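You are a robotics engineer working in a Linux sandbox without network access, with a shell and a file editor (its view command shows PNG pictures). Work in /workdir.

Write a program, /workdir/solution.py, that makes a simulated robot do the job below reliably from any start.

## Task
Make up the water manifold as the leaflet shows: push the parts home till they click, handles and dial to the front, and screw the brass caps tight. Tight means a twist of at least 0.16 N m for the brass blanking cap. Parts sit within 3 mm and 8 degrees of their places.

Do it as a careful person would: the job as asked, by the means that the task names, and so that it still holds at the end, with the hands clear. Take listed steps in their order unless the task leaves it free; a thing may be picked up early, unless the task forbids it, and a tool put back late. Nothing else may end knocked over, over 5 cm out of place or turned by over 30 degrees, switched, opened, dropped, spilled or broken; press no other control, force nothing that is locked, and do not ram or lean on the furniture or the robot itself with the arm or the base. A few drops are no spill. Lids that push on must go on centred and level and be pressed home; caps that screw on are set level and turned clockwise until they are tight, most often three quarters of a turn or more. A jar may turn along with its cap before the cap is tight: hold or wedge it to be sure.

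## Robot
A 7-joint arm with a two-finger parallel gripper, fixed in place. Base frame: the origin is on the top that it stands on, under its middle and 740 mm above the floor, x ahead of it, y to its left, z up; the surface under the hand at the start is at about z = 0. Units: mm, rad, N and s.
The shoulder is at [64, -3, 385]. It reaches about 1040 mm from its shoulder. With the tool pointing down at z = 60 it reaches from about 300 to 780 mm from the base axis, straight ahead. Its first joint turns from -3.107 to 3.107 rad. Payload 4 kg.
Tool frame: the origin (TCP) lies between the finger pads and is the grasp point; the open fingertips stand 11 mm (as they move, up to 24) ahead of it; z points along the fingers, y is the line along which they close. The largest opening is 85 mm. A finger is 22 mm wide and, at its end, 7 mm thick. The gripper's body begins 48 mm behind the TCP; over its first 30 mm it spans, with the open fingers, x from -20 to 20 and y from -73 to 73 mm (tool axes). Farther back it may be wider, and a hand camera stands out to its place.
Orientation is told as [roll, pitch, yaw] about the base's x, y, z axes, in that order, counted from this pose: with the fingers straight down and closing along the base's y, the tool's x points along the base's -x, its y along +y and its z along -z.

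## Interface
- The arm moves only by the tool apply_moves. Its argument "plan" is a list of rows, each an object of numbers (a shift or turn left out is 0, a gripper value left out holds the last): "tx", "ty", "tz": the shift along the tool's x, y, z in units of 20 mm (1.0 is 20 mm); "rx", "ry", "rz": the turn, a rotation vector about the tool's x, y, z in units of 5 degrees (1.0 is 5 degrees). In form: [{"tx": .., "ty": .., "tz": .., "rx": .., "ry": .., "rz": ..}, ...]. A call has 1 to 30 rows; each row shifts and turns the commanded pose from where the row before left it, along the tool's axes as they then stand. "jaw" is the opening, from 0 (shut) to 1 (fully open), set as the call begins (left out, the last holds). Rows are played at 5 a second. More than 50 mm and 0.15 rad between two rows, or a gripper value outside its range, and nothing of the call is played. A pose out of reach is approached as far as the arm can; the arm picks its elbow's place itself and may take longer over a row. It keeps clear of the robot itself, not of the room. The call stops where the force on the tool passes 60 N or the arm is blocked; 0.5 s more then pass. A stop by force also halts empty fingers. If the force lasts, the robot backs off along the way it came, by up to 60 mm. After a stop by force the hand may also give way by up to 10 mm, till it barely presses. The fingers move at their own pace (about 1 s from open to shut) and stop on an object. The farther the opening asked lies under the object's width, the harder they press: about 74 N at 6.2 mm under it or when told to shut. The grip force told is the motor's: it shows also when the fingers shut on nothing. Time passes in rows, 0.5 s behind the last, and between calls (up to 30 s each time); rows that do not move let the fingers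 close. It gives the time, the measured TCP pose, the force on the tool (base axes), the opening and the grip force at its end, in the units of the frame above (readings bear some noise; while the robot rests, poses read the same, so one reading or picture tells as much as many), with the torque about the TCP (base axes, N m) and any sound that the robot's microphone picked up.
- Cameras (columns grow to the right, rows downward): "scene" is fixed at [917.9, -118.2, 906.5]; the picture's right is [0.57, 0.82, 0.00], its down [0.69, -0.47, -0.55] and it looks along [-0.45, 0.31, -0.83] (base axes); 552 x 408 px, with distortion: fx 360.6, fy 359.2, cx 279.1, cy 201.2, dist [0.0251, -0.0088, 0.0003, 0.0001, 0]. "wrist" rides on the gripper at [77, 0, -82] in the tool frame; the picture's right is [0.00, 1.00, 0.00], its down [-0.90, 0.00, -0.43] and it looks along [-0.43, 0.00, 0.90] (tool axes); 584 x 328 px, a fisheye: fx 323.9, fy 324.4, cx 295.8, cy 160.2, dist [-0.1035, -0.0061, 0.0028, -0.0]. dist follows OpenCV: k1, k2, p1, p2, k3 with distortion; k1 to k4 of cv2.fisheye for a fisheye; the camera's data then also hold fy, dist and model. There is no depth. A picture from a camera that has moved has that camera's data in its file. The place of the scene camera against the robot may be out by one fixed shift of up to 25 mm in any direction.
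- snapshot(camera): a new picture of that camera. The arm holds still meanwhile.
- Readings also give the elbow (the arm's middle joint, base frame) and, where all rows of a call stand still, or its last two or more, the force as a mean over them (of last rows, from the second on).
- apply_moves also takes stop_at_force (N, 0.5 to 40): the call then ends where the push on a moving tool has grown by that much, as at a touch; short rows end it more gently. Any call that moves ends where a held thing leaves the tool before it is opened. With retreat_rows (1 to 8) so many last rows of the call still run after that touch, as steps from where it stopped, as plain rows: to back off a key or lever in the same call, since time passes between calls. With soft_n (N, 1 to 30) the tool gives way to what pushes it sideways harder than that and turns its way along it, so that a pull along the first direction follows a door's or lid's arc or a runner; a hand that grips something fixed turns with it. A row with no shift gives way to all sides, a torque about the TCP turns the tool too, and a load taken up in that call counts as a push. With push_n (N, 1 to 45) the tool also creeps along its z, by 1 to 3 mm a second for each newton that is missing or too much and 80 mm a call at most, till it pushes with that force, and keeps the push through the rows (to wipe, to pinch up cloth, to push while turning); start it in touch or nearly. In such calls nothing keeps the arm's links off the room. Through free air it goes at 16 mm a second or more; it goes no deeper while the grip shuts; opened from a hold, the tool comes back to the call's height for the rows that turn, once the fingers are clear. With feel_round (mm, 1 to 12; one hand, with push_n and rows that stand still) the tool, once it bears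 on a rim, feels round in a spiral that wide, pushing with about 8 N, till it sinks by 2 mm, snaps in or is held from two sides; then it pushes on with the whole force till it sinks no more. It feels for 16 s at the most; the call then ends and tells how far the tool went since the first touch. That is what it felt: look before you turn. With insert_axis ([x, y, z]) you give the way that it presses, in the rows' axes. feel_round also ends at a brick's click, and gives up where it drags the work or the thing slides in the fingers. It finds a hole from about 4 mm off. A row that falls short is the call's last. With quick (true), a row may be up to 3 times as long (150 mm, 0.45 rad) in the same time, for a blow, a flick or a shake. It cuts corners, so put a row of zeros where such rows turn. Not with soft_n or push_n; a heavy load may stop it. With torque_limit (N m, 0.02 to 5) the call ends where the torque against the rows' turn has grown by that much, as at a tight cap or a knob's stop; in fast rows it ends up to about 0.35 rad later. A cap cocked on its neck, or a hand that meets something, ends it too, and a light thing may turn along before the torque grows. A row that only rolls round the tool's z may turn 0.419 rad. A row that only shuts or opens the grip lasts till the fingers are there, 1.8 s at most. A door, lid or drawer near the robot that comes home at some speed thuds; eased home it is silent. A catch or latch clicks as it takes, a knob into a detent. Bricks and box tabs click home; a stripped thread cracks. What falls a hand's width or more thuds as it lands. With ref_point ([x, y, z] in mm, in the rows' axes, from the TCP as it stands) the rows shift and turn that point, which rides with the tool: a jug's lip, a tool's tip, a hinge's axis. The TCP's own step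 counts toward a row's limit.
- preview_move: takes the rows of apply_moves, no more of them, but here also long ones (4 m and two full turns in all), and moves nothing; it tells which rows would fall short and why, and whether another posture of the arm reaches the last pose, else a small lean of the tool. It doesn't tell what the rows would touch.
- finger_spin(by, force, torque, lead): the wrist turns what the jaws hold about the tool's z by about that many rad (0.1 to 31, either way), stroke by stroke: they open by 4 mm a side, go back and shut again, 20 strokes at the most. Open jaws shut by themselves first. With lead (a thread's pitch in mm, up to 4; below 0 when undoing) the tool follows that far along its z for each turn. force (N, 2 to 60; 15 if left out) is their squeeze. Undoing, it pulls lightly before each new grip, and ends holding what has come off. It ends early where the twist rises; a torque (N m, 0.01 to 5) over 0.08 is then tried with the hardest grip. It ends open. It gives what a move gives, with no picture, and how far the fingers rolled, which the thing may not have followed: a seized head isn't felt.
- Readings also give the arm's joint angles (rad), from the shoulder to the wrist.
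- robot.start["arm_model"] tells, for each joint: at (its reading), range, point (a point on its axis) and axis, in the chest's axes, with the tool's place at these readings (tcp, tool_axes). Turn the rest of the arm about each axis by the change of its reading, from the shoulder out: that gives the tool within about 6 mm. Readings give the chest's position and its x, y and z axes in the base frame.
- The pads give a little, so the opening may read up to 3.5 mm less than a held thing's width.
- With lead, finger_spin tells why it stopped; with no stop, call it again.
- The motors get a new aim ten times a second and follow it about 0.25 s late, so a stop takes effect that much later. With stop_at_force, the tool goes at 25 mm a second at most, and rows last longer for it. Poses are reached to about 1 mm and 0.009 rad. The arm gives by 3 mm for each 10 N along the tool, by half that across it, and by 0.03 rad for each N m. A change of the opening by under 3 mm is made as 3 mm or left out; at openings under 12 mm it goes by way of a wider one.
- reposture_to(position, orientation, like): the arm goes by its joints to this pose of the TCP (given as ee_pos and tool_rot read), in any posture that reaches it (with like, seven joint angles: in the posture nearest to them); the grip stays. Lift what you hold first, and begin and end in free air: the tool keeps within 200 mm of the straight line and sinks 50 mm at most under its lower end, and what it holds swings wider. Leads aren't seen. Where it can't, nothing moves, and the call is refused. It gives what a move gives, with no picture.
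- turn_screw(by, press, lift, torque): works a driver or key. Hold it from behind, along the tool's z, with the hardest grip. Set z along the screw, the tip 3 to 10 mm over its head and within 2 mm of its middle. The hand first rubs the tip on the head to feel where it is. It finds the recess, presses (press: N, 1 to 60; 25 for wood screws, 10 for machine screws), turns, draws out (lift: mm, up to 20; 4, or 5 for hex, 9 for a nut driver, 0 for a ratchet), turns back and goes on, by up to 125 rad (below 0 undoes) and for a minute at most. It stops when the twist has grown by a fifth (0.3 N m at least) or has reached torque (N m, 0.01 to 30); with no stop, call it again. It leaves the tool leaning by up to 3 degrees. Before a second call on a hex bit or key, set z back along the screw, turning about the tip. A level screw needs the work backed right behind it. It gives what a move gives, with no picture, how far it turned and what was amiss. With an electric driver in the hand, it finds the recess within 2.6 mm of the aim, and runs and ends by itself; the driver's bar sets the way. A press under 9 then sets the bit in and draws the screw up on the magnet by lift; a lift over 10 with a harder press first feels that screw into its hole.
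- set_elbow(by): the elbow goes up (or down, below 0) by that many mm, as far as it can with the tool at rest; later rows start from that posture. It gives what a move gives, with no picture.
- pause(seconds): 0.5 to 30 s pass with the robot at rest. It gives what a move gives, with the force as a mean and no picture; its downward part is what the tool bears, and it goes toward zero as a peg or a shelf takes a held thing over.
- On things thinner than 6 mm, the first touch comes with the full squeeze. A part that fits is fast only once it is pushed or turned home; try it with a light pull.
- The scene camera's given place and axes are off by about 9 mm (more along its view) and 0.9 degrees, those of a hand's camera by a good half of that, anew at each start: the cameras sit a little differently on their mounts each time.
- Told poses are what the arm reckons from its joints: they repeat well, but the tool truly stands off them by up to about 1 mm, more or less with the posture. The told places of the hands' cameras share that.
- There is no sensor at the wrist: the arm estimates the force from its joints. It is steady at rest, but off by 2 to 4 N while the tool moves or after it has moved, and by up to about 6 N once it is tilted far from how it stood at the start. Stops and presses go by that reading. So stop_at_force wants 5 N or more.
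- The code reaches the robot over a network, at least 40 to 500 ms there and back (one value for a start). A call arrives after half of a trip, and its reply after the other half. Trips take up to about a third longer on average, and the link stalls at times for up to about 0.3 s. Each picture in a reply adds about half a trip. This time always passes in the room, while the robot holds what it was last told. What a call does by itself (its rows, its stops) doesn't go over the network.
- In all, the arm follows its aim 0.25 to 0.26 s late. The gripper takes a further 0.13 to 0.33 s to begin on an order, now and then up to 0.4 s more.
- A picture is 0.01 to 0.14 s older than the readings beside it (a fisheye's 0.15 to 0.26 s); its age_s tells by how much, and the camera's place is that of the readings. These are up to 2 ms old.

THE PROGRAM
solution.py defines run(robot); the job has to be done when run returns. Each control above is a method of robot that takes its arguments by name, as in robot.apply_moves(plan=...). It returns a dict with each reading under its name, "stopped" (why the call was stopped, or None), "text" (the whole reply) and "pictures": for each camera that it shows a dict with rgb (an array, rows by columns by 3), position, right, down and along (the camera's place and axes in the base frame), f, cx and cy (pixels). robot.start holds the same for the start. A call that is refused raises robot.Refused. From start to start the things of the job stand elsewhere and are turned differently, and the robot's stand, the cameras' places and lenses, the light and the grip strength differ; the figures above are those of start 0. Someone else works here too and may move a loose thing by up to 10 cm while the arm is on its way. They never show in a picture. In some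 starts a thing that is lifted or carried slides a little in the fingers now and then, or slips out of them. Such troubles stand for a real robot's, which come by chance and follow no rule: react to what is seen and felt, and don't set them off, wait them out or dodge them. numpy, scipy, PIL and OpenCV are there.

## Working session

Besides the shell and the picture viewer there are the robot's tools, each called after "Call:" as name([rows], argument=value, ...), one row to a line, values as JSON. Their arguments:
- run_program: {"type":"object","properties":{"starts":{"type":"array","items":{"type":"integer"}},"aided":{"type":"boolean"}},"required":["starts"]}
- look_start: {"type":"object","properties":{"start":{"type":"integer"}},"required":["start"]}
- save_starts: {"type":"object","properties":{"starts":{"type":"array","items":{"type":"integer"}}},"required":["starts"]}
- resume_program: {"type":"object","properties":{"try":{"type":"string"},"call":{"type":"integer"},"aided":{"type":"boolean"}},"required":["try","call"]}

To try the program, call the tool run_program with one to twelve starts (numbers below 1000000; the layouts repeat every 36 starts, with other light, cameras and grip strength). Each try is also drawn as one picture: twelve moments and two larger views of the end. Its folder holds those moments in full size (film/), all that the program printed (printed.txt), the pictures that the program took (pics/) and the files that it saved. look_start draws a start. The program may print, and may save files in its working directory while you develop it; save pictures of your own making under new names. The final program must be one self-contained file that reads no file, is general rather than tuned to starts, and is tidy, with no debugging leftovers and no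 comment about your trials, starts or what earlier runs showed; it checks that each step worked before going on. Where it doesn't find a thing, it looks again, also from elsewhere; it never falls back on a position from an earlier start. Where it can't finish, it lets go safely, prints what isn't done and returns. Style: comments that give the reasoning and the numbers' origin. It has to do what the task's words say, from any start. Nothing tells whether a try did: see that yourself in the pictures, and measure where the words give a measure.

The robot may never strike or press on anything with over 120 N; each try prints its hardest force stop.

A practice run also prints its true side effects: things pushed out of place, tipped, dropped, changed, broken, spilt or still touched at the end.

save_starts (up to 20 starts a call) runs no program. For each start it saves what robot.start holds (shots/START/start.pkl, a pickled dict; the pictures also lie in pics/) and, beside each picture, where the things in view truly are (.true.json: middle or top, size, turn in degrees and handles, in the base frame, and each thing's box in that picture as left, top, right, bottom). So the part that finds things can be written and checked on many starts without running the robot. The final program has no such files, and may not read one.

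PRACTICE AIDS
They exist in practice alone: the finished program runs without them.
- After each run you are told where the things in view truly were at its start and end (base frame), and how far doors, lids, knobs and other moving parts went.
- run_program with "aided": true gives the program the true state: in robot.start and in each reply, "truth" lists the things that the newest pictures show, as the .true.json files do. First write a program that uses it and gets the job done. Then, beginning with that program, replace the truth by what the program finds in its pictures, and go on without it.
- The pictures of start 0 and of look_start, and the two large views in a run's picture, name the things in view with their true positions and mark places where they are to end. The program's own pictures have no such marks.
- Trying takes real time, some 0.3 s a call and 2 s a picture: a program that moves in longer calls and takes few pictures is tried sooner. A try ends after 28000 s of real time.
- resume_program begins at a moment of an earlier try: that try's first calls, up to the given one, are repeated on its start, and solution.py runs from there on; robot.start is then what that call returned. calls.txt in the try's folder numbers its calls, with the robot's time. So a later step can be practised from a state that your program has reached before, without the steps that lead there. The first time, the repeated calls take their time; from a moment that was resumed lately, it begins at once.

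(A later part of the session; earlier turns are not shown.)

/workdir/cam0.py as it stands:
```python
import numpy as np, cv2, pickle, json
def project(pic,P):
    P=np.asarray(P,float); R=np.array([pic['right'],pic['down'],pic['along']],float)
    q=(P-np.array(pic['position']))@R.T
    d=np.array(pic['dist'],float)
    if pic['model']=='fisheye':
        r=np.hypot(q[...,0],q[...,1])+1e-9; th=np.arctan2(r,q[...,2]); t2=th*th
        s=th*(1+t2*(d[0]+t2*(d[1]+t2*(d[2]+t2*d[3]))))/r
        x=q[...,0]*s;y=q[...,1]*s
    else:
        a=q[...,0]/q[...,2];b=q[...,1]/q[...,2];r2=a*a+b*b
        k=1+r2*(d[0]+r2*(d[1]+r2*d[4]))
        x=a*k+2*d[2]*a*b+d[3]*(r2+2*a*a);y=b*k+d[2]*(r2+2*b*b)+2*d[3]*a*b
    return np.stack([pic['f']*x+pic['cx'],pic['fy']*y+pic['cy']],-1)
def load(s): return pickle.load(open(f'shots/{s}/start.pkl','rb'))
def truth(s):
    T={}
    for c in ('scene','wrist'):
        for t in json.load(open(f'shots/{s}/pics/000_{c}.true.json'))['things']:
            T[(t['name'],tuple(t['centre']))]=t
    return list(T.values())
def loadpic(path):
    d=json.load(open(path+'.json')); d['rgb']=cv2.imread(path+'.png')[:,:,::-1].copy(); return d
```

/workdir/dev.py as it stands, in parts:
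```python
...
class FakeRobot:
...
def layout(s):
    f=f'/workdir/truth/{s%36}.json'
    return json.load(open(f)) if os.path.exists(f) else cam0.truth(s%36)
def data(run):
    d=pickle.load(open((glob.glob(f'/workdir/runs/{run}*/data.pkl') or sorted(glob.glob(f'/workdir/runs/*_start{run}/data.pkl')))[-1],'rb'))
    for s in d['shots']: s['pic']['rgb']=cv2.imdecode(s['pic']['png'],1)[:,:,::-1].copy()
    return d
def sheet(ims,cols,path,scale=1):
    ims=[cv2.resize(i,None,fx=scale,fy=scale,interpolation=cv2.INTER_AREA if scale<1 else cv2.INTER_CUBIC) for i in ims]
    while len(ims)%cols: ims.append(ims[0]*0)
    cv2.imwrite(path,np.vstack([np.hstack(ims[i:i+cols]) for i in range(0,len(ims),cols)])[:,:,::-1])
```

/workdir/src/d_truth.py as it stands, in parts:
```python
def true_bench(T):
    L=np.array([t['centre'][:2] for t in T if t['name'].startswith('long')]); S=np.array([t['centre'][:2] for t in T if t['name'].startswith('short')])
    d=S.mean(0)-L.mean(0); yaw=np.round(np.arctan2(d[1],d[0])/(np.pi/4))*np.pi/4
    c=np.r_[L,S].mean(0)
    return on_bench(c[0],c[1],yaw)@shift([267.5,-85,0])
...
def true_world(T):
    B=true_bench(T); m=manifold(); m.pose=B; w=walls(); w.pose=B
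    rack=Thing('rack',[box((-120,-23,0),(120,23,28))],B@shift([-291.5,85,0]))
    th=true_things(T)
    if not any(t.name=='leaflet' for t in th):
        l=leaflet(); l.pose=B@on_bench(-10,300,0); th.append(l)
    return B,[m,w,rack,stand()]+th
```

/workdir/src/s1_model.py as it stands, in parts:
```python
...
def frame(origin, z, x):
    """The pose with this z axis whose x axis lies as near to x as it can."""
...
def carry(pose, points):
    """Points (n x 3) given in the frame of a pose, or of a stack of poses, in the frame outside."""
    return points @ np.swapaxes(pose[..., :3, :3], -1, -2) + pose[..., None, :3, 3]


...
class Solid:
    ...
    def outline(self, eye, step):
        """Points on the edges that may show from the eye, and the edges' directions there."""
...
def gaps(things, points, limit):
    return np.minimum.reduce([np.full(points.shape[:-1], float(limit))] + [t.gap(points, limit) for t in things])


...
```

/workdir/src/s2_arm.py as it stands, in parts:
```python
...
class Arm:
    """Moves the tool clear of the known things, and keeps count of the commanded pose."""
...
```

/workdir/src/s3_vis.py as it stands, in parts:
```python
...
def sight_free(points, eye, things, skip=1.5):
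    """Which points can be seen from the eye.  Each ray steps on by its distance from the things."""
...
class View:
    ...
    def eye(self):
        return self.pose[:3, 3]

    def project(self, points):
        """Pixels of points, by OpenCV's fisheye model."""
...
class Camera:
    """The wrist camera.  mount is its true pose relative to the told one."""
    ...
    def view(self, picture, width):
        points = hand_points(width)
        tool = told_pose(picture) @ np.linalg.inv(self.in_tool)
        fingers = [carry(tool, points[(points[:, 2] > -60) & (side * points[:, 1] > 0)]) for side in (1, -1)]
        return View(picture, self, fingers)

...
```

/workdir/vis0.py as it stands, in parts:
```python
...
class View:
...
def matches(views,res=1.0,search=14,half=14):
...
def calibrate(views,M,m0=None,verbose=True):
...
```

Call:
run_program(starts=[63,64,65,66,67,68,69,70,71,73,77,80], aided=true)

```text
start 63: the program ran to its end; ended at 134 s after 65 calls; force stops 0; side effects: none; picture: runs/031_start63/film.png
truly, at the start (base frame, mm): long copper pipe middle [298.0, 520.0, 54.0], turned -90.0 degrees; short copper pipe middle [298.0, 376.0, 39.0], turned -90.0 degrees; long copper pipe middle [298.0, 472.0, 54.0], turned -90.0 degrees; short copper pipe middle [298.0, 424.0, 39.0], turned -90.0 degrees; blue service valve middle [141.0, -179.0, 14.0], turned 55.0 degrees; red service valve middle [300.0, 164.0, 14.0], turned 22.0 degrees; green service valve middle [344.0, -81.0, 14.0], turned -125.0 degrees; brass blanking cap middle [276.0, -33.0, 9.0], turned 9.0 degrees; brass blanking cap middle [251.0, -166.0, 9.0], turned -87.0 degrees; brass blanking cap middle [235.0, -276.0, 9.0], turned 130.0 degrees; straight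 coupler middle [435.0, 440.0, 13.0], turned 158.0 degrees; test gauge middle [238.0, 368.0, 48.0], turned -11.0 degrees
truly, at the end (base frame, mm): long copper pipe middle [298.0, 520.0, 54.0], turned -90.0 degrees; short copper pipe middle [298.0, 376.0, 39.0], turned -90.0 degrees; long copper pipe middle [298.0, 472.0, 54.0], turned -90.0 degrees; short copper pipe middle [298.0, 424.0, 39.0], turned -90.0 degrees; blue service valve middle [141.0, -179.0, 14.0], turned 55.0 degrees; red service valve middle [300.0, 164.0, 14.0], turned 22.0 degrees; green service valve middle [344.0, -81.0, 14.0], turned -125.0 degrees; brass blanking cap middle [276.0, -33.0, 9.0], turned 9.0 degrees; brass blanking cap middle [251.0, -166.0, 9.0], turned -87.0 degrees; straight coupler middle [435.0, 440.0, 13.0], turned 158.0 degrees; test gauge middle [238.0, 368.0, 48.0], turned -11.0 degrees; manifold leaflet middle [540.0, 172.0, 133.0], turned -96.0 degrees
TROUBLE survey no place from which to look
left 84 things 17

start 64: the program ran to its end; ended at 141 s after 63 calls; force stops 0; side effects: none; picture: runs/031_start64/film.png
truly, at the start (base frame, mm): long copper pipe middle [267.0, 154.0, 54.0], turned -45.0 degrees; short copper pipe middle [369.0, 52.0, 39.0], turned -45.0 degrees; long copper pipe middle [301.0, 120.0, 54.0], turned -45.0 degrees; short copper pipe middle [335.0, 86.0, 39.0], turned -45.0 degrees; blue service valve middle [870.0, -269.0, 14.0], turned -126.0 degrees; red service valve middle [727.0, -265.0, 14.0], turned -51.0 degrees; green service valve middle [490.0, -531.0, 14.0], turned 92.0 degrees; brass blanking cap middle [650.0, -208.0, 9.0], turned 11.0 degrees; brass blanking cap middle [568.0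, -383.0, 9.0], turned 121.0 degrees; brass blanking cap middle [771.0, -507.0, 9.0], turned 68.0 degrees; straight coupler middle [442.0, 237.0, 13.0], turned -64.0 degrees; test gauge middle [386.0, 120.0, 12.0], turned 59.0 degrees; manifold leaflet middle [699.0, 21.0, 133.0], turned -38.0 degrees
truly, at the end (base frame, mm): short copper pipe middle [369.0, 52.0, 39.0], turned -45.0 degrees; long copper pipe middle [301.0, 120.0, 54.0], turned -45.0 degrees; short copper pipe middle [335.0, 86.0, 39.0], turned -45.0 degrees; blue service valve middle [870.0, -269.0, 14.0], turned -126.0 degrees; red service valve middle [727.0, -265.0, 14.0], turned -51.0 degrees; green service valve middle [490.0, -531.0, 14.0], turned 92.0 degrees; brass blanking cap middle [650.0, -208.0, 9.0], turned 11.0 degrees; brass blanking cap middle [568.0, -383.0, 9.0], turned 121.0 degrees; brass blanking cap middle [771.0, -507.0, 9.0], turned 68.0 degrees; straight coupler middle [442.0, 237.0, 13.0], turned -64.0 degrees; test gauge middle [386.0, 120.0, 12.0], turned 59.0 degrees; manifold leaflet middle [699.0, 21.0, 133.0], turned -38.0 degrees
left 40 things 17

start 65: the program ran to its end; ended at 156 s after 69 calls; force stops 0; side effects: none; picture: runs/031_start65/film.png
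truly, at the start (base frame, mm): long copper pipe middle [720.0, 298.0, 54.0], turned -135.0 degrees; short copper pipe middle [618.0, 197.0, 39.0], turned -135.0 degrees; long copper pipe middle [686.0, 264.0, 54.0], turned -135.0 degrees; short copper pipe middle [652.0, 231.0, 39.0], turned -135.0 degrees; blue service valve middle [305.0, 186.0, 14.0], turned 81.0 degrees; red service valve middle [241.0, 95.0, 14.0], turned 56.0 degrees; green service valve middle [364.0, -73.0, 14.0], turned -157.0 degrees; brass blanking cap middle [222.0, -95.0, 9.0], turned -147.0 degrees; brass blanking cap middle [238.0, -173.0, 9.0], turned 49.0 degrees; brass blanking cap middle [234.0, -306.0, 9.0], turned -156.0 degrees; straight coupler middle [615.0, 123.0, 13.0], turned -63.0 degrees; test gauge middle [761.0, 188.0, 12.0], turned 91.0 degrees; manifold leaflet middle [620.0, -126.0, 133.0], turned -131.0 degrees
truly, at the end (base frame, mm): long copper pipe middle [720.0, 298.0, 54.0], turned -135.0 degrees; short copper pipe middle [618.0, 197.0, 39.0], turned -135.0 degrees; long copper pipe middle [686.0, 264.0, 54.0], turned -135.0 degrees; short copper pipe middle [652.0, 231.0, 39.0], turned -135.0 degrees; blue service valve middle [305.0, 186.0, 14.0], turned 81.0 degrees; red service valve middle [241.0, 95.0, 14.0], turned 56.0 degrees; green service valve middle [364.0, -73.0, 14.0], turned -157.0 degrees; brass blanking cap middle [222.0, -95.0, 9.0], turned -147.0 degrees; brass blanking cap middle [238.0, -173.0, 9.0], turned 49.0 degrees; brass blanking cap middle [234.0, -306.0, 9.0], turned -156.0 degrees; straight coupler middle [615.0, 123.0, 13.0], turned -63.0 degrees; test gauge middle [761.0, 188.0, 12.0], turned 91.0 degrees; manifold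 leaflet middle [620.0, -126.0, 133.0], turned -131.0 degrees
TROUBLE survey no place from which to look
TROUBLE survey out of reach
left 45 things 17

start 66: the program ran to its end; ended at 173 s after 74 calls; force stops 0; side effects: none; picture: runs/031_start66/film.png
truly, at the start (base frame, mm): long copper pipe middle [197.0, 225.0, 54.0], turned -45.0 degrees; short copper pipe middle [298.0, 123.0, 39.0], turned -45.0 degrees; long copper pipe middle [231.0, 191.0, 54.0], turned -45.0 degrees; short copper pipe middle [264.0, 157.0, 39.0], turned -45.0 degrees; blue service valve middle [471.0, -419.0, 14.0], turned -115.0 degrees; red service valve middle [644.0, -445.0, 14.0], turned -169.0 degrees; green service valve middle [449.0, 20.0, 14.0], turned -177.0 degrees; brass blanking cap middle [634.0, -118.0, 9.0], turned -37.0 degrees; brass blanking cap middle [557.0, -367.0, 9.0], turned -37.0 degrees; brass blanking cap middle [754.0, -302.0, 9.0], turned -178.0 degrees; straight coupler middle [373.0, 92.0, 13.0], turned 102.0 degrees; test gauge middle [225.0, -34.0, 17.0], turned -27.0 degrees; manifold leaflet middle [569.0, 197.0, 133.0], turned -38.0 degrees
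truly, at the end (base frame, mm): long copper pipe middle [197.0, 225.0, 54.0], turned -45.0 degrees; short copper pipe middle [298.0, 123.0, 39.0], turned -45.0 degrees; long copper pipe middle [231.0, 191.0, 54.0], turned -45.0 degrees; short copper pipe middle [264.0, 157.0, 39.0], turned -45.0 degrees; blue service valve middle [471.0, -419.0, 14.0], turned -115.0 degrees; red service valve middle [644.0, -445.0, 14.0], turned -169.0 degrees; green service valve middle [449.0, 20.0, 14.0], turned -177.0 degrees; brass blanking cap middle [634.0, -118.0, 9.0], turned -37.0 degrees; brass blanking cap middle [557.0, -367.0, 9.0], turned -37.0 degrees; brass blanking cap middle [754.0, -302.0, 9.0], turned -178.0 degrees; straight coupler middle [373.0, 92.0, 13.0], turned 102.0 degrees; test gauge middle [225.0, -34.0, 17.0], turned -27.0 degrees
left 47 things 17

start 67: the program ran to its end; ended at 127 s after 62 calls; force stops 0; side effects: none; picture: runs/031_start67/film.png
truly, at the start (base frame, mm): long copper pipe middle [720.0, 298.0, 54.0], turned -135.0 degrees; short copper pipe middle [618.0, 197.0, 39.0], turned -135.0 degrees; long copper pipe middle [686.0, 264.0, 54.0], turned -135.0 degrees; short copper pipe middle [652.0, 231.0, 39.0], turned -135.0 degrees; blue service valve middle [265.0, 98.0, 14.0], turned 172.0 degrees; red service valve middle [117.0, -163.0, 14.0], turned 57.0 degrees; green service valve middle [341.0, 160.0, 14.0], turned 85.0 degrees; brass blanking cap middle [422.0, -9.0, 9.0], turned -39.0 degrees; brass blanking cap middle [211.0, -160.0, 9.0], turned -140.0 degrees; brass blanking cap middle [169.0, -332.0, 9.0], turned -153.0 degrees; straight coupler middle [549.0, 113.0, 13.0],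 turned 172.0 degrees; test gauge middle [647.0, 140.0, 12.0], turned 115.0 degrees; manifold leaflet middle [617.0, -122.0, 133.0], turned -129.0 degrees
truly, at the end (base frame, mm): long copper pipe middle [720.0, 298.0, 54.0], turned -135.0 degrees; short copper pipe middle [618.0, 197.0, 39.0], turned -135.0 degrees; long copper pipe middle [686.0, 264.0, 54.0], turned -135.0 degrees; short copper pipe middle [652.0, 231.0, 39.0], turned -135.0 degrees; blue service valve middle [265.0, 98.0, 14.0], turned 172.0 degrees; red service valve middle [117.0, -163.0, 14.0], turned 57.0 degrees; green service valve middle [341.0, 160.0, 14.0], turned 85.0 degrees; brass blanking cap middle [422.0, -9.0, 9.0], turned -39.0 degrees; brass blanking cap middle [211.0, -160.0, 9.0], turned -140.0 degrees; brass blanking cap middle [169.0, -332.0, 9.0], turned -153.0 degrees; straight coupler middle [549.0, 113.0, 13.0], turned 172.0 degrees; test gauge middle [647.0, 140.0, 12.0], turned 115.0 degrees; manifold leaflet middle [617.0, -122.0, 133.0], turned -129.0 degrees
TROUBLE survey no place from which to look
TROUBLE survey out of reach
left 43 things 17

start 68: the program ran to its end; ended at 186 s after 76 calls; force stops 0; side effects: none; picture: runs/031_start68/film.png
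truly, at the start (base frame, mm): long copper pipe middle [298.0, 20.0, 54.0], turned -90.0 degrees; short copper pipe middle [298.0, -124.0, 39.0], turned -90.0 degrees; long copper pipe middle [298.0, -28.0, 54.0], turned -90.0 degrees; short copper pipe middle [298.0, -76.0, 39.0], turned -90.0 degrees; blue service valve middle [198.0, -547.0, 14.0], turned 143.0 degrees; red service valve middle [60.0, -464.0, 14.0], turned 29.0 degrees; green service valve middle [64.0, -636.0, 14.0], turned -38.0 degrees; brass blanking cap middle [300.0, -531.0, 9.0], turned -58.0 degrees; brass blanking cap middle [292.0, -640.0, 9.0], turned 49.0 degrees; brass blanking cap middle [155.0, -702.0, 9.0], turned 83.0 degrees; straight coupler middle [314.0, -301.0, 13.0], turned -156.0 degrees; test gauge middle [425.0, -38.0, 12.0], turned 126.0 degrees; manifold leaflet middle [493.0, -382.0, 133.0], turned -98.0 degrees
truly, at the end (base frame, mm): long copper pipe middle [298.0, 20.0, 54.0], turned -90.0 degrees; short copper pipe middle [298.0, -124.0, 39.0], turned -90.0 degrees; long copper pipe middle [298.0, -28.0, 54.0], turned -90.0 degrees; short copper pipe middle [298.0, -76.0, 39.0], turned -90.0 degrees; blue service valve middle [198.0, -547.0, 14.0], turned 143.0 degrees; red service valve middle [60.0, -464.0, 14.0], turned 29.0 degrees; green service valve middle [64.0, -636.0, 14.0], turned -38.0 degrees; brass blanking cap middle [300.0, -531.0, 9.0], turned -58.0 degrees; brass blanking cap middle [292.0, -640.0, 9.0], turned 49.0 degrees; brass blanking cap middle [155.0, -702.0, 9.0], turned 83.0 degrees; straight coupler middle [314.0, -301.0, 13.0], turned -156.0 degrees; test gauge middle [425.0, -38.0, 12.0], turned 126.0 degrees; manifold leaflet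 middle [493.0, -382.0, 133.0], turned -98.0 degrees
left 18 things 17

start 69: the program ran to its end; ended at 142 s after 65 calls; force stops 0; side effects: none; picture: runs/031_start69/film.png
truly, at the start (base frame, mm): long copper pipe middle [298.0, 20.0, 54.0], turned -90.0 degrees; short copper pipe middle [298.0, -124.0, 39.0], turned -90.0 degrees; long copper pipe middle [298.0, -28.0, 54.0], turned -90.0 degrees; short copper pipe middle [298.0, -76.0, 39.0], turned -90.0 degrees; blue service valve middle [170.0, -818.0, 14.0], turned 144.0 degrees; red service valve middle [92.0, -529.0, 14.0], turned 175.0 degrees; green service valve middle [463.0, -592.0, 14.0], turned -162.0 degrees; brass blanking cap middle [287.0, -549.0, 9.0], turned -52.0 degrees; brass blanking cap middle [353.0, -627.0, 9.0], turned -118.0 degrees; brass blanking cap middle [232.0, -737.0, 9.0], turned -84.0 degrees; straight coupler middle [368.0, 51.0, 13.0], turned 13.0 degrees; test gauge middle [381.0, 154.0, 12.0], turned 64.0 degrees; manifold leaflet middle [456.0, -293.0, 133.0], turned -95.0 degrees
truly, at the end (base frame, mm): long copper pipe middle [298.0, 20.0, 54.0], turned -90.0 degrees; short copper pipe middle [298.0, -124.0, 39.0], turned -90.0 degrees; long copper pipe middle [298.0, -28.0, 54.0], turned -90.0 degrees; short copper pipe middle [298.0, -76.0, 39.0], turned -90.0 degrees; blue service valve middle [170.0, -818.0, 14.0], turned 144.0 degrees; red service valve middle [92.0, -529.0, 14.0], turned 175.0 degrees; green service valve middle [463.0, -592.0, 14.0], turned -162.0 degrees; brass blanking cap middle [287.0, -549.0, 9.0], turned -52.0 degrees; brass blanking cap middle [353.0, -627.0, 9.0], turned -118.0 degrees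; brass blanking cap middle [232.0, -737.0, 9.0], turned -84.0 degrees; straight coupler middle [368.0, 51.0, 13.0], turned 13.0 degrees; test gauge middle [381.0, 154.0, 12.0], turned 64.0 degrees; manifold leaflet middle [456.0, -293.0, 133.0], turned -95.0 degrees
left 23 things 17

start 70: the program ran to its end; ended at 143 s after 63 calls; force stops 0; side effects: none; picture: runs/031_start70/film.png
truly, at the start (base frame, mm): long copper pipe middle [298.0, 20.0, 54.0], turned -90.0 degrees; short copper pipe middle [298.0, -124.0, 39.0], turned -90.0 degrees; long copper pipe middle [298.0, -28.0, 54.0], turned -90.0 degrees; short copper pipe middle [298.0, -76.0, 39.0], turned -90.0 degrees; blue service valve middle [342.0, -617.0, 14.0], turned -165.0 degrees; red service valve middle [434.0, -647.0, 14.0], turned -150.0 degrees; green service valve middle [89.0, -661.0, 14.0], turned 119.0 degrees; brass blanking cap middle [210.0, -563.0, 9.0], turned -125.0 degrees; brass blanking cap middle [134.0, -590.0, 9.0], turned -33.0 degrees; brass blanking cap middle [384.0, -731.0, 9.0], turned -149.0 degrees; straight coupler middle [87.0, -356.0, 13.0], turned 74.0 degrees; test gauge middle [429.0, 28.0, 12.0], turned 15.0 degrees
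truly, at the end (base frame, mm): long copper pipe middle [298.0, 20.0, 54.0], turned -90.0 degrees; short copper pipe middle [298.0, -124.0, 39.0], turned -90.0 degrees; long copper pipe middle [298.0, -28.0, 54.0], turned -90.0 degrees; short copper pipe middle [298.0, -76.0, 39.0], turned -90.0 degrees; blue service valve middle [342.0, -617.0, 14.0], turned -165.0 degrees; red service valve middle [434.0, -647.0, 14.0], turned -150.0 degrees; green service valve middle [89.0, -661.0, 14.0], turned 119.0 degrees; brass blanking cap middle [210.0, -563.0, 9.0], turned -125.0 degrees; brass blanking cap middle [134.0, -590.0, 9.0], turned -33.0 degrees; brass blanking cap middle [384.0, -731.0, 9.0], turned -149.0 degrees; straight coupler middle [87.0, -356.0, 13.0], turned 74.0 degrees; test gauge middle [429.0, 28.0, 12.0], turned 15.0 degrees; manifold leaflet middle [513.0, -288.0, 133.0], turned -95.0 degrees
left 29 things 17

start 71: the program ran to its end; ended at 105 s after 54 calls; force stops 0; side effects: none; picture: runs/031_start71/film.png
truly, at the start (base frame, mm): long copper pipe middle [720.0, 298.0, 54.0], turned -135.0 degrees; short copper pipe middle [618.0, 197.0, 39.0], turned -135.0 degrees; long copper pipe middle [686.0, 264.0, 54.0], turned -135.0 degrees; short copper pipe middle [652.0, 231.0, 39.0], turned -135.0 degrees; blue service valve middle [409.0, -55.0, 14.0], turned 84.0 degrees; red service valve middle [156.0, -67.0, 14.0], turned 105.0 degrees; green service valve middle [521.0, 88.0, 14.0], turned 101.0 degrees; brass blanking cap middle [320.0, -102.0, 9.0], turned -157.0 degrees; brass blanking cap middle [338.0, -234.0, 9.0], turned -128.0 degrees; brass blanking cap middle [198.0, -299.0, 9.0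], turned 124.0 degrees; straight coupler middle [320.0, 187.0, 13.0], turned 32.0 degrees; test gauge middle [671.0, 180.0, 12.0], turned 133.0 degrees; manifold leaflet middle [654.0, -79.0, 133.0], turned -128.0 degrees
truly, at the end (base frame, mm): long copper pipe middle [720.0, 298.0, 54.0], turned -135.0 degrees; short copper pipe middle [618.0, 197.0, 39.0], turned -135.0 degrees; long copper pipe middle [686.0, 264.0, 54.0], turned -135.0 degrees; short copper pipe middle [652.0, 231.0, 39.0], turned -135.0 degrees; blue service valve middle [409.0, -55.0, 14.0], turned 84.0 degrees; red service valve middle [156.0, -67.0, 14.0], turned 105.0 degrees; green service valve middle [521.0, 88.0, 14.0], turned 101.0 degrees; brass blanking cap middle [320.0, -102.0, 9.0], turned -157.0 degrees; brass blanking cap middle [338.0, -234.0, 9.0], turned -128.0 degrees; brass blanking cap middle [198.0, -299.0, 9.0], turned 124.0 degrees; straight coupler middle [320.0, 187.0, 13.0], turned 32.0 degrees; test gauge middle [671.0, 180.0, 12.0], turned 133.0 degrees; manifold leaflet middle [654.0, -79.0, 133.0], turned -128.0 degrees
TROUBLE survey no place from which to look
left 64 things 17
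NO HOLD green valve
NO HOLD gauge

start 73: the program ran to its end; ended at 170 s after 71 calls; force stops 0; side effects: none; picture: runs/031_start73/film.png
truly, at the start (base frame, mm): long copper pipe middle [649.0, 228.0, 54.0], turned -135.0 degrees; short copper pipe middle [547.0, 126.0, 39.0], turned -135.0 degrees; long copper pipe middle [615.0, 194.0, 54.0], turned -135.0 degrees; short copper pipe middle [581.0, 160.0, 39.0], turned -135.0 degrees; blue service valve middle [215.0, 39.0, 14.0], turned 169.0 degrees; red service valve middle [227.0, -255.0, 14.0], turned 114.0 degrees; green service valve middle [307.0, 194.0, 14.0], turned -91.0 degrees; brass blanking cap middle [162.0, -110.0, 9.0], turned -170.0 degrees; brass blanking cap middle [87.0, -145.0, 9.0], turned 35.0 degrees; brass blanking cap middle [17.0, -266.0, 9.0], turned -155.0 degrees; straight coupler middle [497.0, 23.0, 13.0], turned -19.0 degrees; test gauge middle [746.0, 147.0, 12.0], turned -7.0 degrees; manifold leaflet middle [548.0, -128.0, 133.0], turned -135.0 degrees
truly, at the end (base frame, mm): long copper pipe middle [649.0, 228.0, 54.0], turned -135.0 degrees; short copper pipe middle [547.0, 126.0, 39.0], turned -135.0 degrees; long copper pipe middle [615.0, 194.0, 54.0], turned -135.0 degrees; short copper pipe middle [581.0, 160.0, 39.0], turned -135.0 degrees; blue service valve middle [215.0, 39.0, 14.0], turned 169.0 degrees; red service valve middle [227.0, -255.0, 14.0], turned 114.0 degrees; green service valve middle [307.0, 194.0, 14.0], turned -91.0 degrees; brass blanking cap middle [162.0, -110.0, 9.0], turned -170.0 degrees; brass blanking cap middle [87.0, -145.0, 9.0], turned 35.0 degrees; brass blanking cap middle [17.0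, -266.0, 9.0], turned -155.0 degrees; straight coupler middle [497.0, 23.0, 13.0], turned -19.0 degrees; test gauge middle [746.0, 147.0, 12.0], turned -7.0 degrees; manifold leaflet middle [548.0, -128.0, 133.0], turned -135.0 degrees
left 66 things 17

start 77: the program ran to its end; ended at 139 s after 65 calls; force stops 0; side effects: none; picture: runs/031_start77/film.png
truly, at the start (base frame, mm): long copper pipe middle [298.0, 20.0, 54.0], turned -90.0 degrees; short copper pipe middle [298.0, -124.0, 39.0], turned -90.0 degrees; long copper pipe middle [298.0, -28.0, 54.0], turned -90.0 degrees; short copper pipe middle [298.0, -76.0, 39.0], turned -90.0 degrees; blue service valve middle [76.0, -340.0, 14.0], turned -13.0 degrees; red service valve middle [84.0, -565.0, 14.0], turned -72.0 degrees; green service valve middle [102.0, -464.0, 14.0], turned -168.0 degrees; brass blanking cap middle [247.0, -565.0, 9.0], turned -121.0 degrees; brass blanking cap middle [320.0, -628.0, 9.0], turned -62.0 degrees; brass blanking cap middle [355.0, -736.0, 9.0], turned -104.0 degrees; straight coupler middle [342.0, -91.0, 13.0], turned -15.0 degrees; test gauge middle [471.0, -40.0, 12.0], turned -40.0 degrees; manifold leaflet middle [501.0, -344.0, 133.0], turned -87.0 degrees
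truly, at the end (base frame, mm): long copper pipe middle [298.0, 20.0, 54.0], turned -90.0 degrees; short copper pipe middle [298.0, -124.0, 39.0], turned -90.0 degrees; long copper pipe middle [298.0, -28.0, 54.0], turned -90.0 degrees; short copper pipe middle [298.0, -76.0, 39.0], turned -90.0 degrees; blue service valve middle [76.0, -340.0, 14.0], turned -13.0 degrees; red service valve middle [84.0, -565.0, 14.0], turned -72.0 degrees; green service valve middle [102.0, -464.0, 14.0], turned -168.0 degrees; brass blanking cap middle [247.0, -565.0, 9.0], turned -121.0 degrees; brass blanking cap middle [320.0, -628.0, 9.0], turned -62.0 degrees; brass blanking cap middle [355.0, -736.0, 9.0], turned -104.0 degrees; straight coupler middle [342.0, -91.0, 13.0], turned -15.0 degrees; test gauge middle [471.0, -40.0, 12.0], turned -40.0 degrees; manifold leaflet middle [501.0, -344.0, 133.0], turned -87.0 degrees
left 27 things 17
NO HOLD coupler

start 80: the program ran to its end; ended at 116 s after 59 calls; force stops 0; side effects: none; picture: runs/031_start80/film.png
truly, at the start (base frame, mm): long copper pipe middle [267.0, 154.0, 54.0], turned -45.0 degrees; short copper pipe middle [369.0, 52.0, 39.0], turned -45.0 degrees; long copper pipe middle [301.0, 120.0, 54.0], turned -45.0 degrees; short copper pipe middle [335.0, 86.0, 39.0], turned -45.0 degrees; blue service valve middle [485.0, -312.0, 14.0], turned 11.0 degrees; red service valve middle [590.0, -370.0, 14.0], turned 48.0 degrees; green service valve middle [614.0, -289.0, 14.0], turned -118.0 degrees; brass blanking cap middle [611.0, -174.0, 9.0], turned -41.0 degrees; brass blanking cap middle [755.0, -276.0, 9.0], turned 141.0 degrees; brass blanking cap middle [803.0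, -313.0, 9.0], turned 92.0 degrees; straight coupler middle [196.0, -181.0, 13.0], turned -80.0 degrees; test gauge middle [280.0, 32.0, 12.0], turned 155.0 degrees
truly, at the end (base frame, mm): long copper pipe middle [267.0, 154.0, 54.0], turned -45.0 degrees; short copper pipe middle [369.0, 52.0, 39.0], turned -45.0 degrees; long copper pipe middle [301.0, 120.0, 54.0], turned -45.0 degrees; short copper pipe middle [335.0, 86.0, 39.0], turned -45.0 degrees; blue service valve middle [485.0, -312.0, 14.0], turned 11.0 degrees; red service valve middle [590.0, -370.0, 14.0], turned 48.0 degrees; green service valve middle [614.0, -289.0, 14.0], turned -118.0 degrees; brass blanking cap middle [611.0, -174.0, 9.0], turned -41.0 degrees; brass blanking cap middle [755.0, -276.0, 9.0], turned 141.0 degrees; brass blanking cap middle [803.0, -313.0, 9.0], turned 92.0 degrees; straight coupler middle [196.0, -181.0, 13.0], turned -80.0 degrees; test gauge middle [280.0, 32.0, 12.0], turned 155.0 degrees; manifold leaflet middle [684.0, 31.0, 133.0], turned -26.0 degrees
left 55 things 17
NO HOLD blue valve
```

```bash
cd /workdir
mkdir -p truth && python3 - <<'EOF'
from dev import *
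R={}
for f in sorted(glob.glob('runs/029_*/data.pkl')+glob.glob('runs/03[01]_*/data.pkl')):
    run=f.split('/')[1]; s=int(run.split('start')[1]); d=pickle.load(open(f,'rb'))
    T=[]
    for t in cam0.truth(s%36)+d['truth']:
        if not any(u['name']==t['name'] and np.linalg.norm(np.array(u['centre'])-t['centre'])<4 for u in T): T.append(t)
    R[s%36]=run
    if len(T)!=13: print(s,len(T),[(t['name'][:9],t['centre']) for t in T[12:]]); T=T[:13]
    json.dump(T,open(f'truth/{s%36}.json','w'))
json.dump(R,open('truth/runs.json','w'))
print(len(R))
EOF
cat >> dev.py <<'EOF'
RUNS={int(k):v for k,v in json.load(open('/workdir/truth/runs.json')).items()}
def setup(l):
    """layout l: data, true bench, true things, arm, camera, views"""
    d=data(RUNS[l]); st=dict(d['start']); st['pictures']=cam0.load(l)['pictures']
    B,W=true_world(layout(l)); arm=Arm(FakeRobot(st),lambda:W); cam=Camera(arm)
    cam.in_tool=frame((76.9,0,-81.2),(-0.432,0,0.902),Y)
    views=[]
    for s in d['shots']:
        v=cam.view(s['pic'],s['width']); v.label=s['label']; views.append(v)
    return d,B,W,arm,cam,views
def draw(im,v,things,col=(255,0,255),k=1):
    for t in things:
        for s in t.solids:
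            p,_=s.outline(carry(np.linalg.inv(t.pose),v.eye[None])[0],3)
            p=carry(t.pose,p); p=p[sight_free(p,v.eye,things)]
            for u in v.project(p): cv2.circle(im,tuple(np.round(((u+.5)*k-.5)*16).astype(int)),0,col,-1,cv2.LINE_8,4)
    return im
EOF
python3 - <<'EOF'
from dev import *
ims=[]
for l in (0,4,6,11,20,27):
    d,B,W,arm,cam,V=setup(l)
    for v in [V[0],V[2],V[-1]]: ims.append(draw(v.rgb.copy(),v,[t for t in W if t.name not in('walls',)],(0,255,255)))
sheet(ims,3,'v/a.png')
EOF
```

```text
36 14 [('manifold ', [322.0, 519.0, 133.0]), ('brass bla', [732.0, 250.0, 9.0])]
36
```

View /workdir/v/a.png

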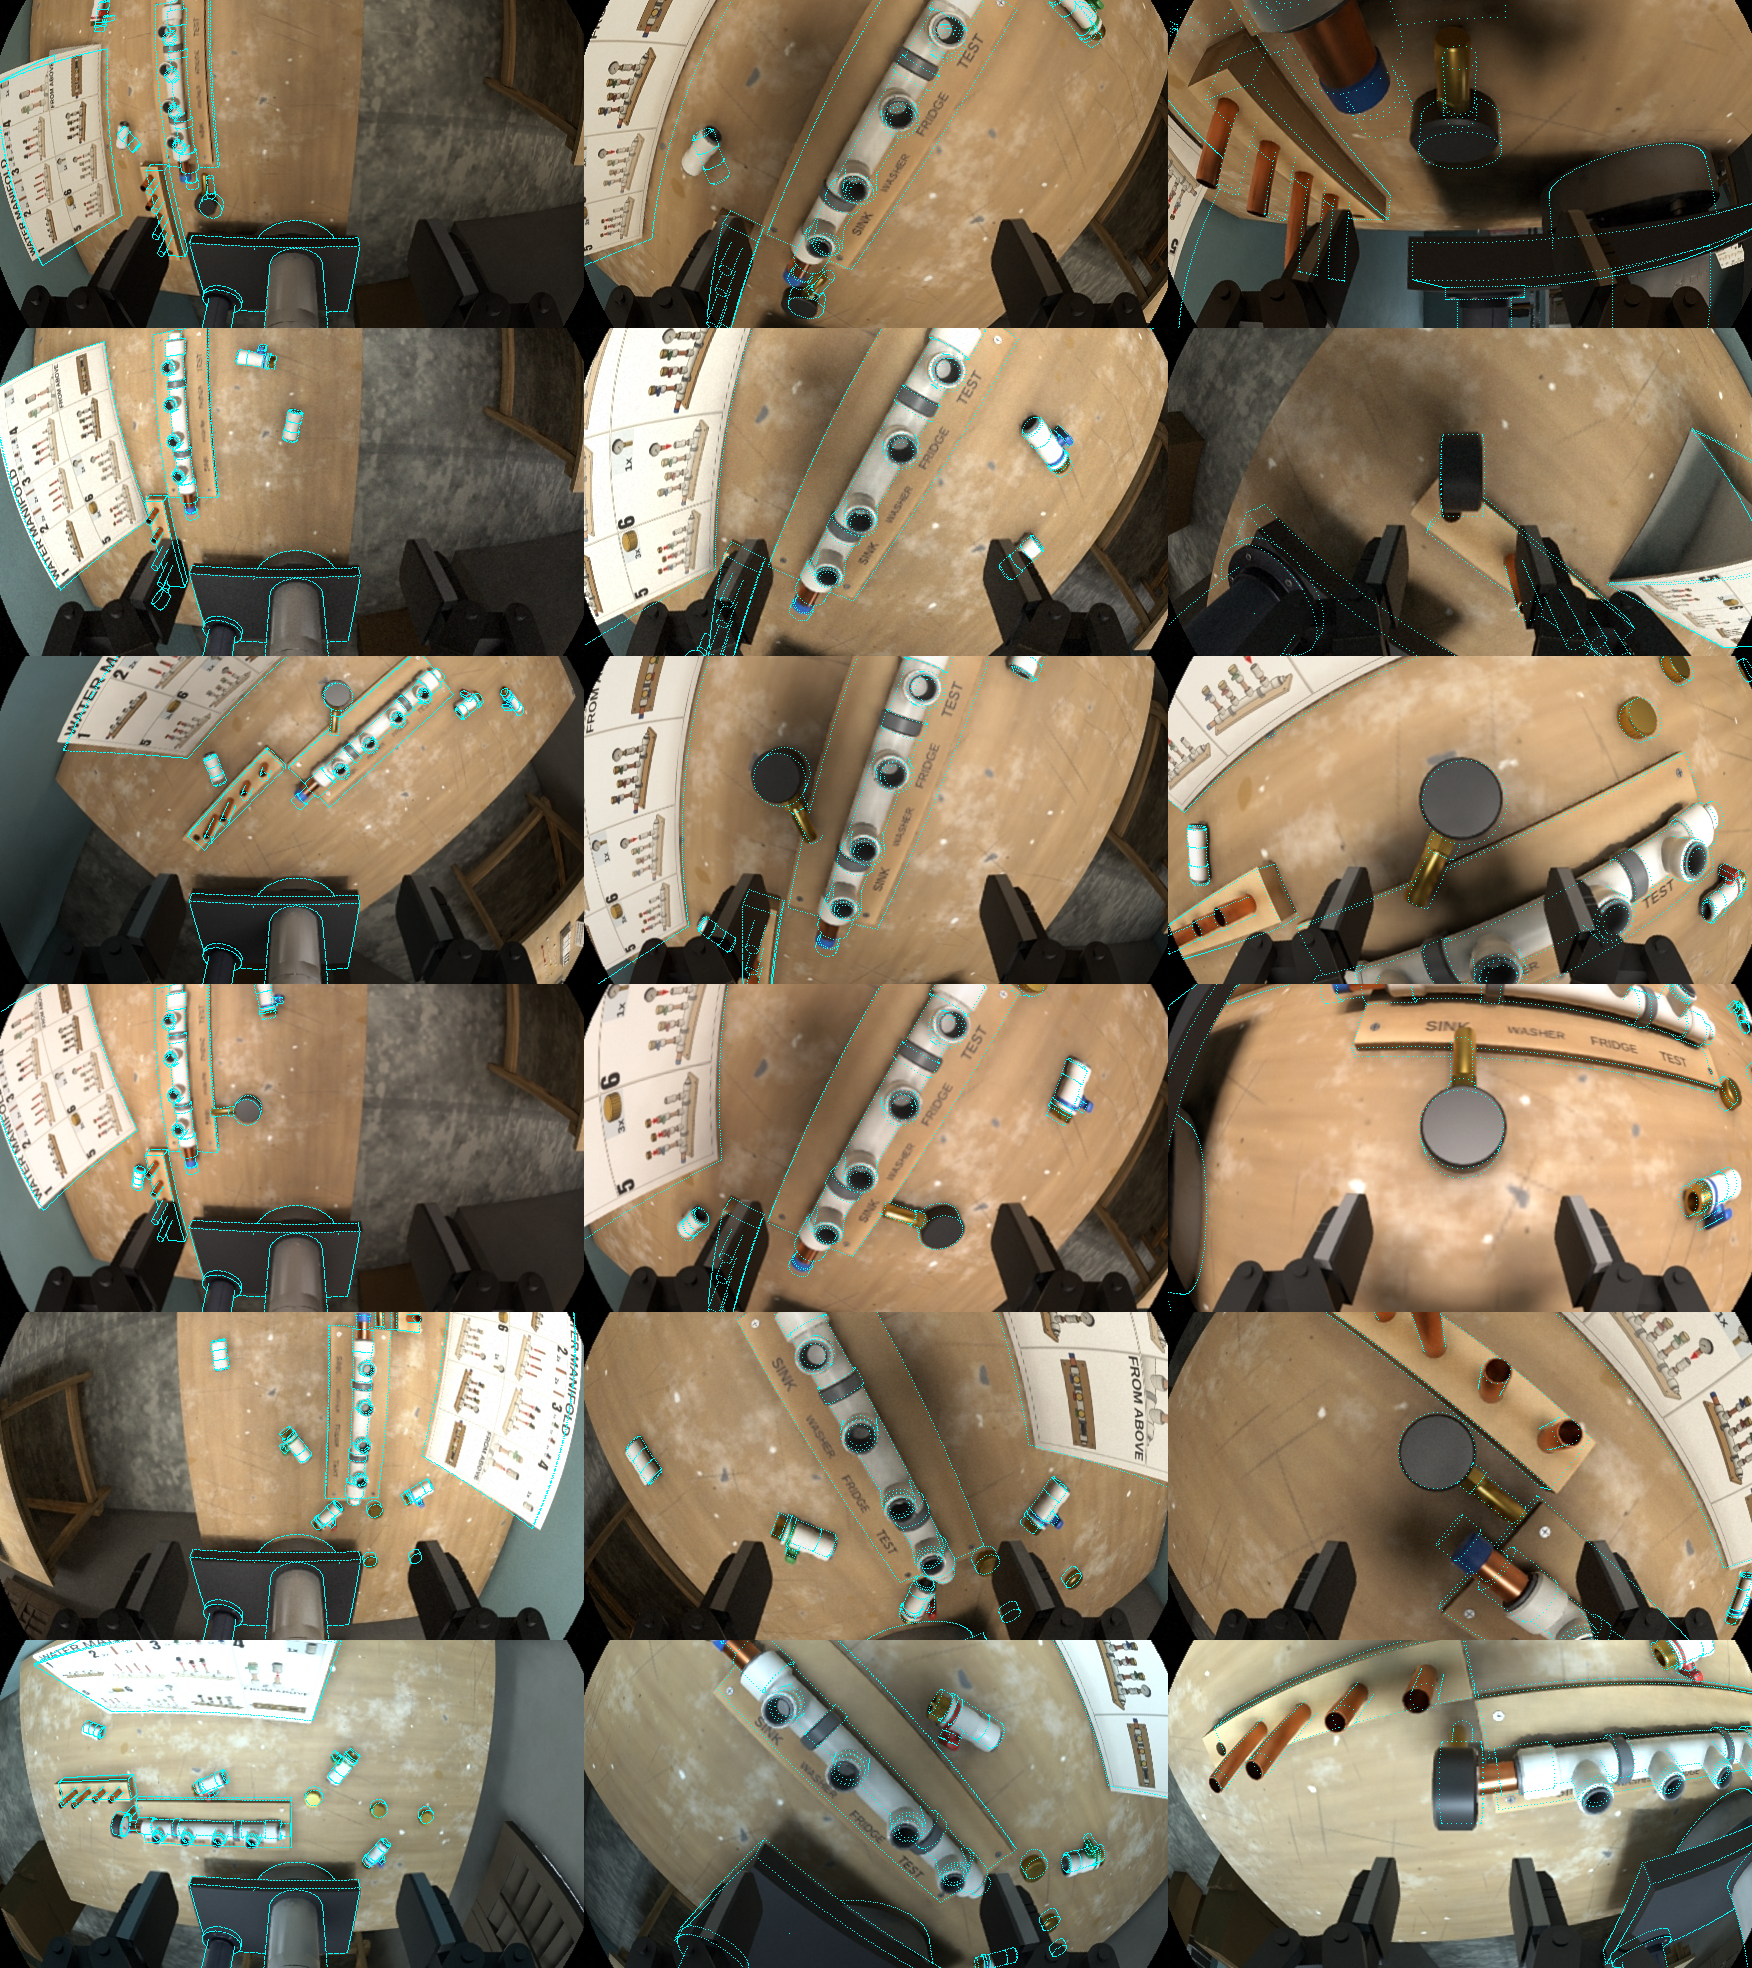

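```bash
cd /workdir && cat > t13.py <<'EOF'
from dev import *
import vis0
out={}
for l in [int(a) for a in sys.argv[1:]]:
    d=data(RUNS[l]); B=true_bench(layout(l)); _,W=true_world(layout(l))
    V=[vis0.View(s['pic']) for s in d['shots'] if not s['label'].startswith('hover')]
    M=vis0.matches(V,res=1.5,search=14,half=12)
    keep=[]
    for m in M:
        v=V[m[0]]; r=v.R0@m[2]; P=v.p0-r*v.p0[2]/r[2]; q=carry(np.linalg.inv(B),P[None])[0]
        if -600<q[0]<570 and -320<q[1]<450 and all(sight_free((P+Z*3)[None],V[k].p0,W)[0] for k in m[:2]) and gaps(W,P[None],30)[0]>=20: keep.append(m)
    print(l,end=' '); out[l]=vis0.calibrate(V,keep).tolist()
json.dump(out,open(f'/tmp/mount{sys.argv[1]}.json','w'))
EOF
(OMP_NUM_THREADS=1 python3 t13.py $(seq 0 2 35) > /tmp/a.txt &  OMP_NUM_THREADS=1 python3 t13.py $(seq 1 2 35) > /tmp/b.txt; wait); cat /tmp/a.txt /tmp/b.txt | sort -n; python3 -c "
import json
d=json.load(open('/tmp/mount0.json'));d.update(json.load(open('/tmp/mount1.json')));json.dump(d,open('truth/mounts.json','w'))"
```

```text
0 n 400 inl 336 med 0.57 [ 2.29  2.17 16.05] [-0.15  0.37 -0.41] -0.6
1 n 240 inl 206 med 0.64 [ 8.26 -5.26 -2.11] [-0.56  0.12 -0.5 ] -1.52
2 n 210 inl 179 med 0.53 [ 1.4   3.8  -1.53] [ 0.42 -0.03  0.1 ] 0.0
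3 n 456 inl 403 med 0.6 [ 2.49  1.56 -9.27] [-0.22 -0.02  0.16] 0.36
4 n 298 inl 279 med 0.6 [ 1.38  3.92 -2.31] [ 0.24 -0.01  0.02] 0.31
5 n 172 inl 155 med 0.55 [ 2.31 -0.33  1.54] [-0.69  0.4  -0.33] -1.58
6 n 500 inl 478 med 0.42 [ 2.98 -1.34 -1.  ] [-0.66 -0.04 -0.02] -0.57
7 n 250 inl 215 med 0.75 [-2.1  -1.88 -0.48] [-0.01 -0.51  0.09] 0.07
8 n 501 inl 471 med 0.62 [-0.18 -1.56  0.22] [-0.3  -0.08 -0.46] -2.21
9 n 329 inl 311 med 0.45 [ -0.78  -1.78 -11.21] [-0.67  0.38  0.38] -0.06
10 n 288 inl 257 med 0.49 [0.7  3.72 0.03] [ 0.27  0.5  -0.23] -0.92
11 n 316 inl 295 med 0.6 [0.82 2.54 5.92] [ 0.08 -0.41 -0.51] 1.15
12 n 319 inl 294 med 0.61 [ 0.25  3.91 -8.55] [ 0.23  0.4  -0.1 ] 2.19
13 n 261 inl 205 med 0.74 [ 0.96  6.87 -5.94] [-0.36  0.22  0.22] 1.66
14 n 246 inl 227 med 0.48 [  1.38   2.29 -10.9 ] [-0.74 -0.06  0.23] -0.73
15 n 331 inl 313 med 0.56 [ 5.38  3.51 -4.54] [ 0.   -0.19 -0.31] 1.06
16 n 449 inl 390 med 0.71 [-0.25 -5.44  5.74] [-0.23 -0.35 -0.37] -4.68
17 n 418 inl 376 med 0.54 [-0.64 -1.72  2.55] [-0.28 -0.01 -0.23] -0.62
18 n 330 inl 305 med 0.52 [-3.64  3.26  1.68] [-0.06  0.08  0.17] 0.98
19 n 361 inl 326 med 0.45 [ 2.7   4.52 -6.97] [0.41 0.09 0.23] 1.28
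20 n 279 inl 271 med 0.45 [-0.19 -2.16  5.94] [ 0.19 -0.13  0.11] -0.06
21 n 269 inl 232 med 0.56 [ 1.95  2.1  -6.69] [ 0.18 -0.57  0.23] 0.03
22 n 249 inl 235 med 0.46 [-1.79  0.04  6.67] [-0.66 -0.47  0.36] -1.55
23 n 333 inl 306 med 0.5 [-3.48  0.65 19.  ] [-0.37 -0.29 -0.17] 0.33
24 n 441 inl 411 med 0.68 [ 5.47 -2.83  2.92] [ 0.23 -0.09 -0.26] 1.22
25 n 320 inl 299 med 0.46 [-2.21 -0.17 -3.09] [ 0.2   0.22 -0.28] -0.26
26 n 209 inl 194 med 0.42 [2.13 2.02 3.18] [-0.26 -0.28 -0.09] 0.08
27 n 213 inl 209 med 0.35 [ 4.79 -3.62  4.37] [ 0.1  -0.11  0.04] 0.8
28 n 304 inl 280 med 0.56 [-3.04 -7.41 -2.04] [ 0.69  0.1  -0.18] 0.08
29 n 294 inl 248 med 0.72 [-5.09 -0.59 -4.15] [-0.09 -0.23  0.25] 1.09
30 n 251 inl 225 med 0.68 [ 3.88 -6.07 21.02] [-0.36  0.37  0.13] -3.58
31 n 276 inl 244 med 0.56 [-2.79 -0.07 -5.89] [-0.16  0.06  0.3 ] 0.02
32 n 230 inl 204 med 0.39 [ 2.26  1.37 -2.72] [-0.05  0.34  0.07] -1.04
33 n 175 inl 145 med 0.54 [-0.65 -0.26  2.7 ] [-0.19 -0.05  0.37] 0.04
34 n 235 inl 205 med 0.77 [-4.67  6.62  4.87] [-0.41  0.25 -0.38] 1.33
35 n 306 inl 287 med 0.62 [3.09 4.23 0.73] [-0.3  -0.34 -0.02] -0.51
```

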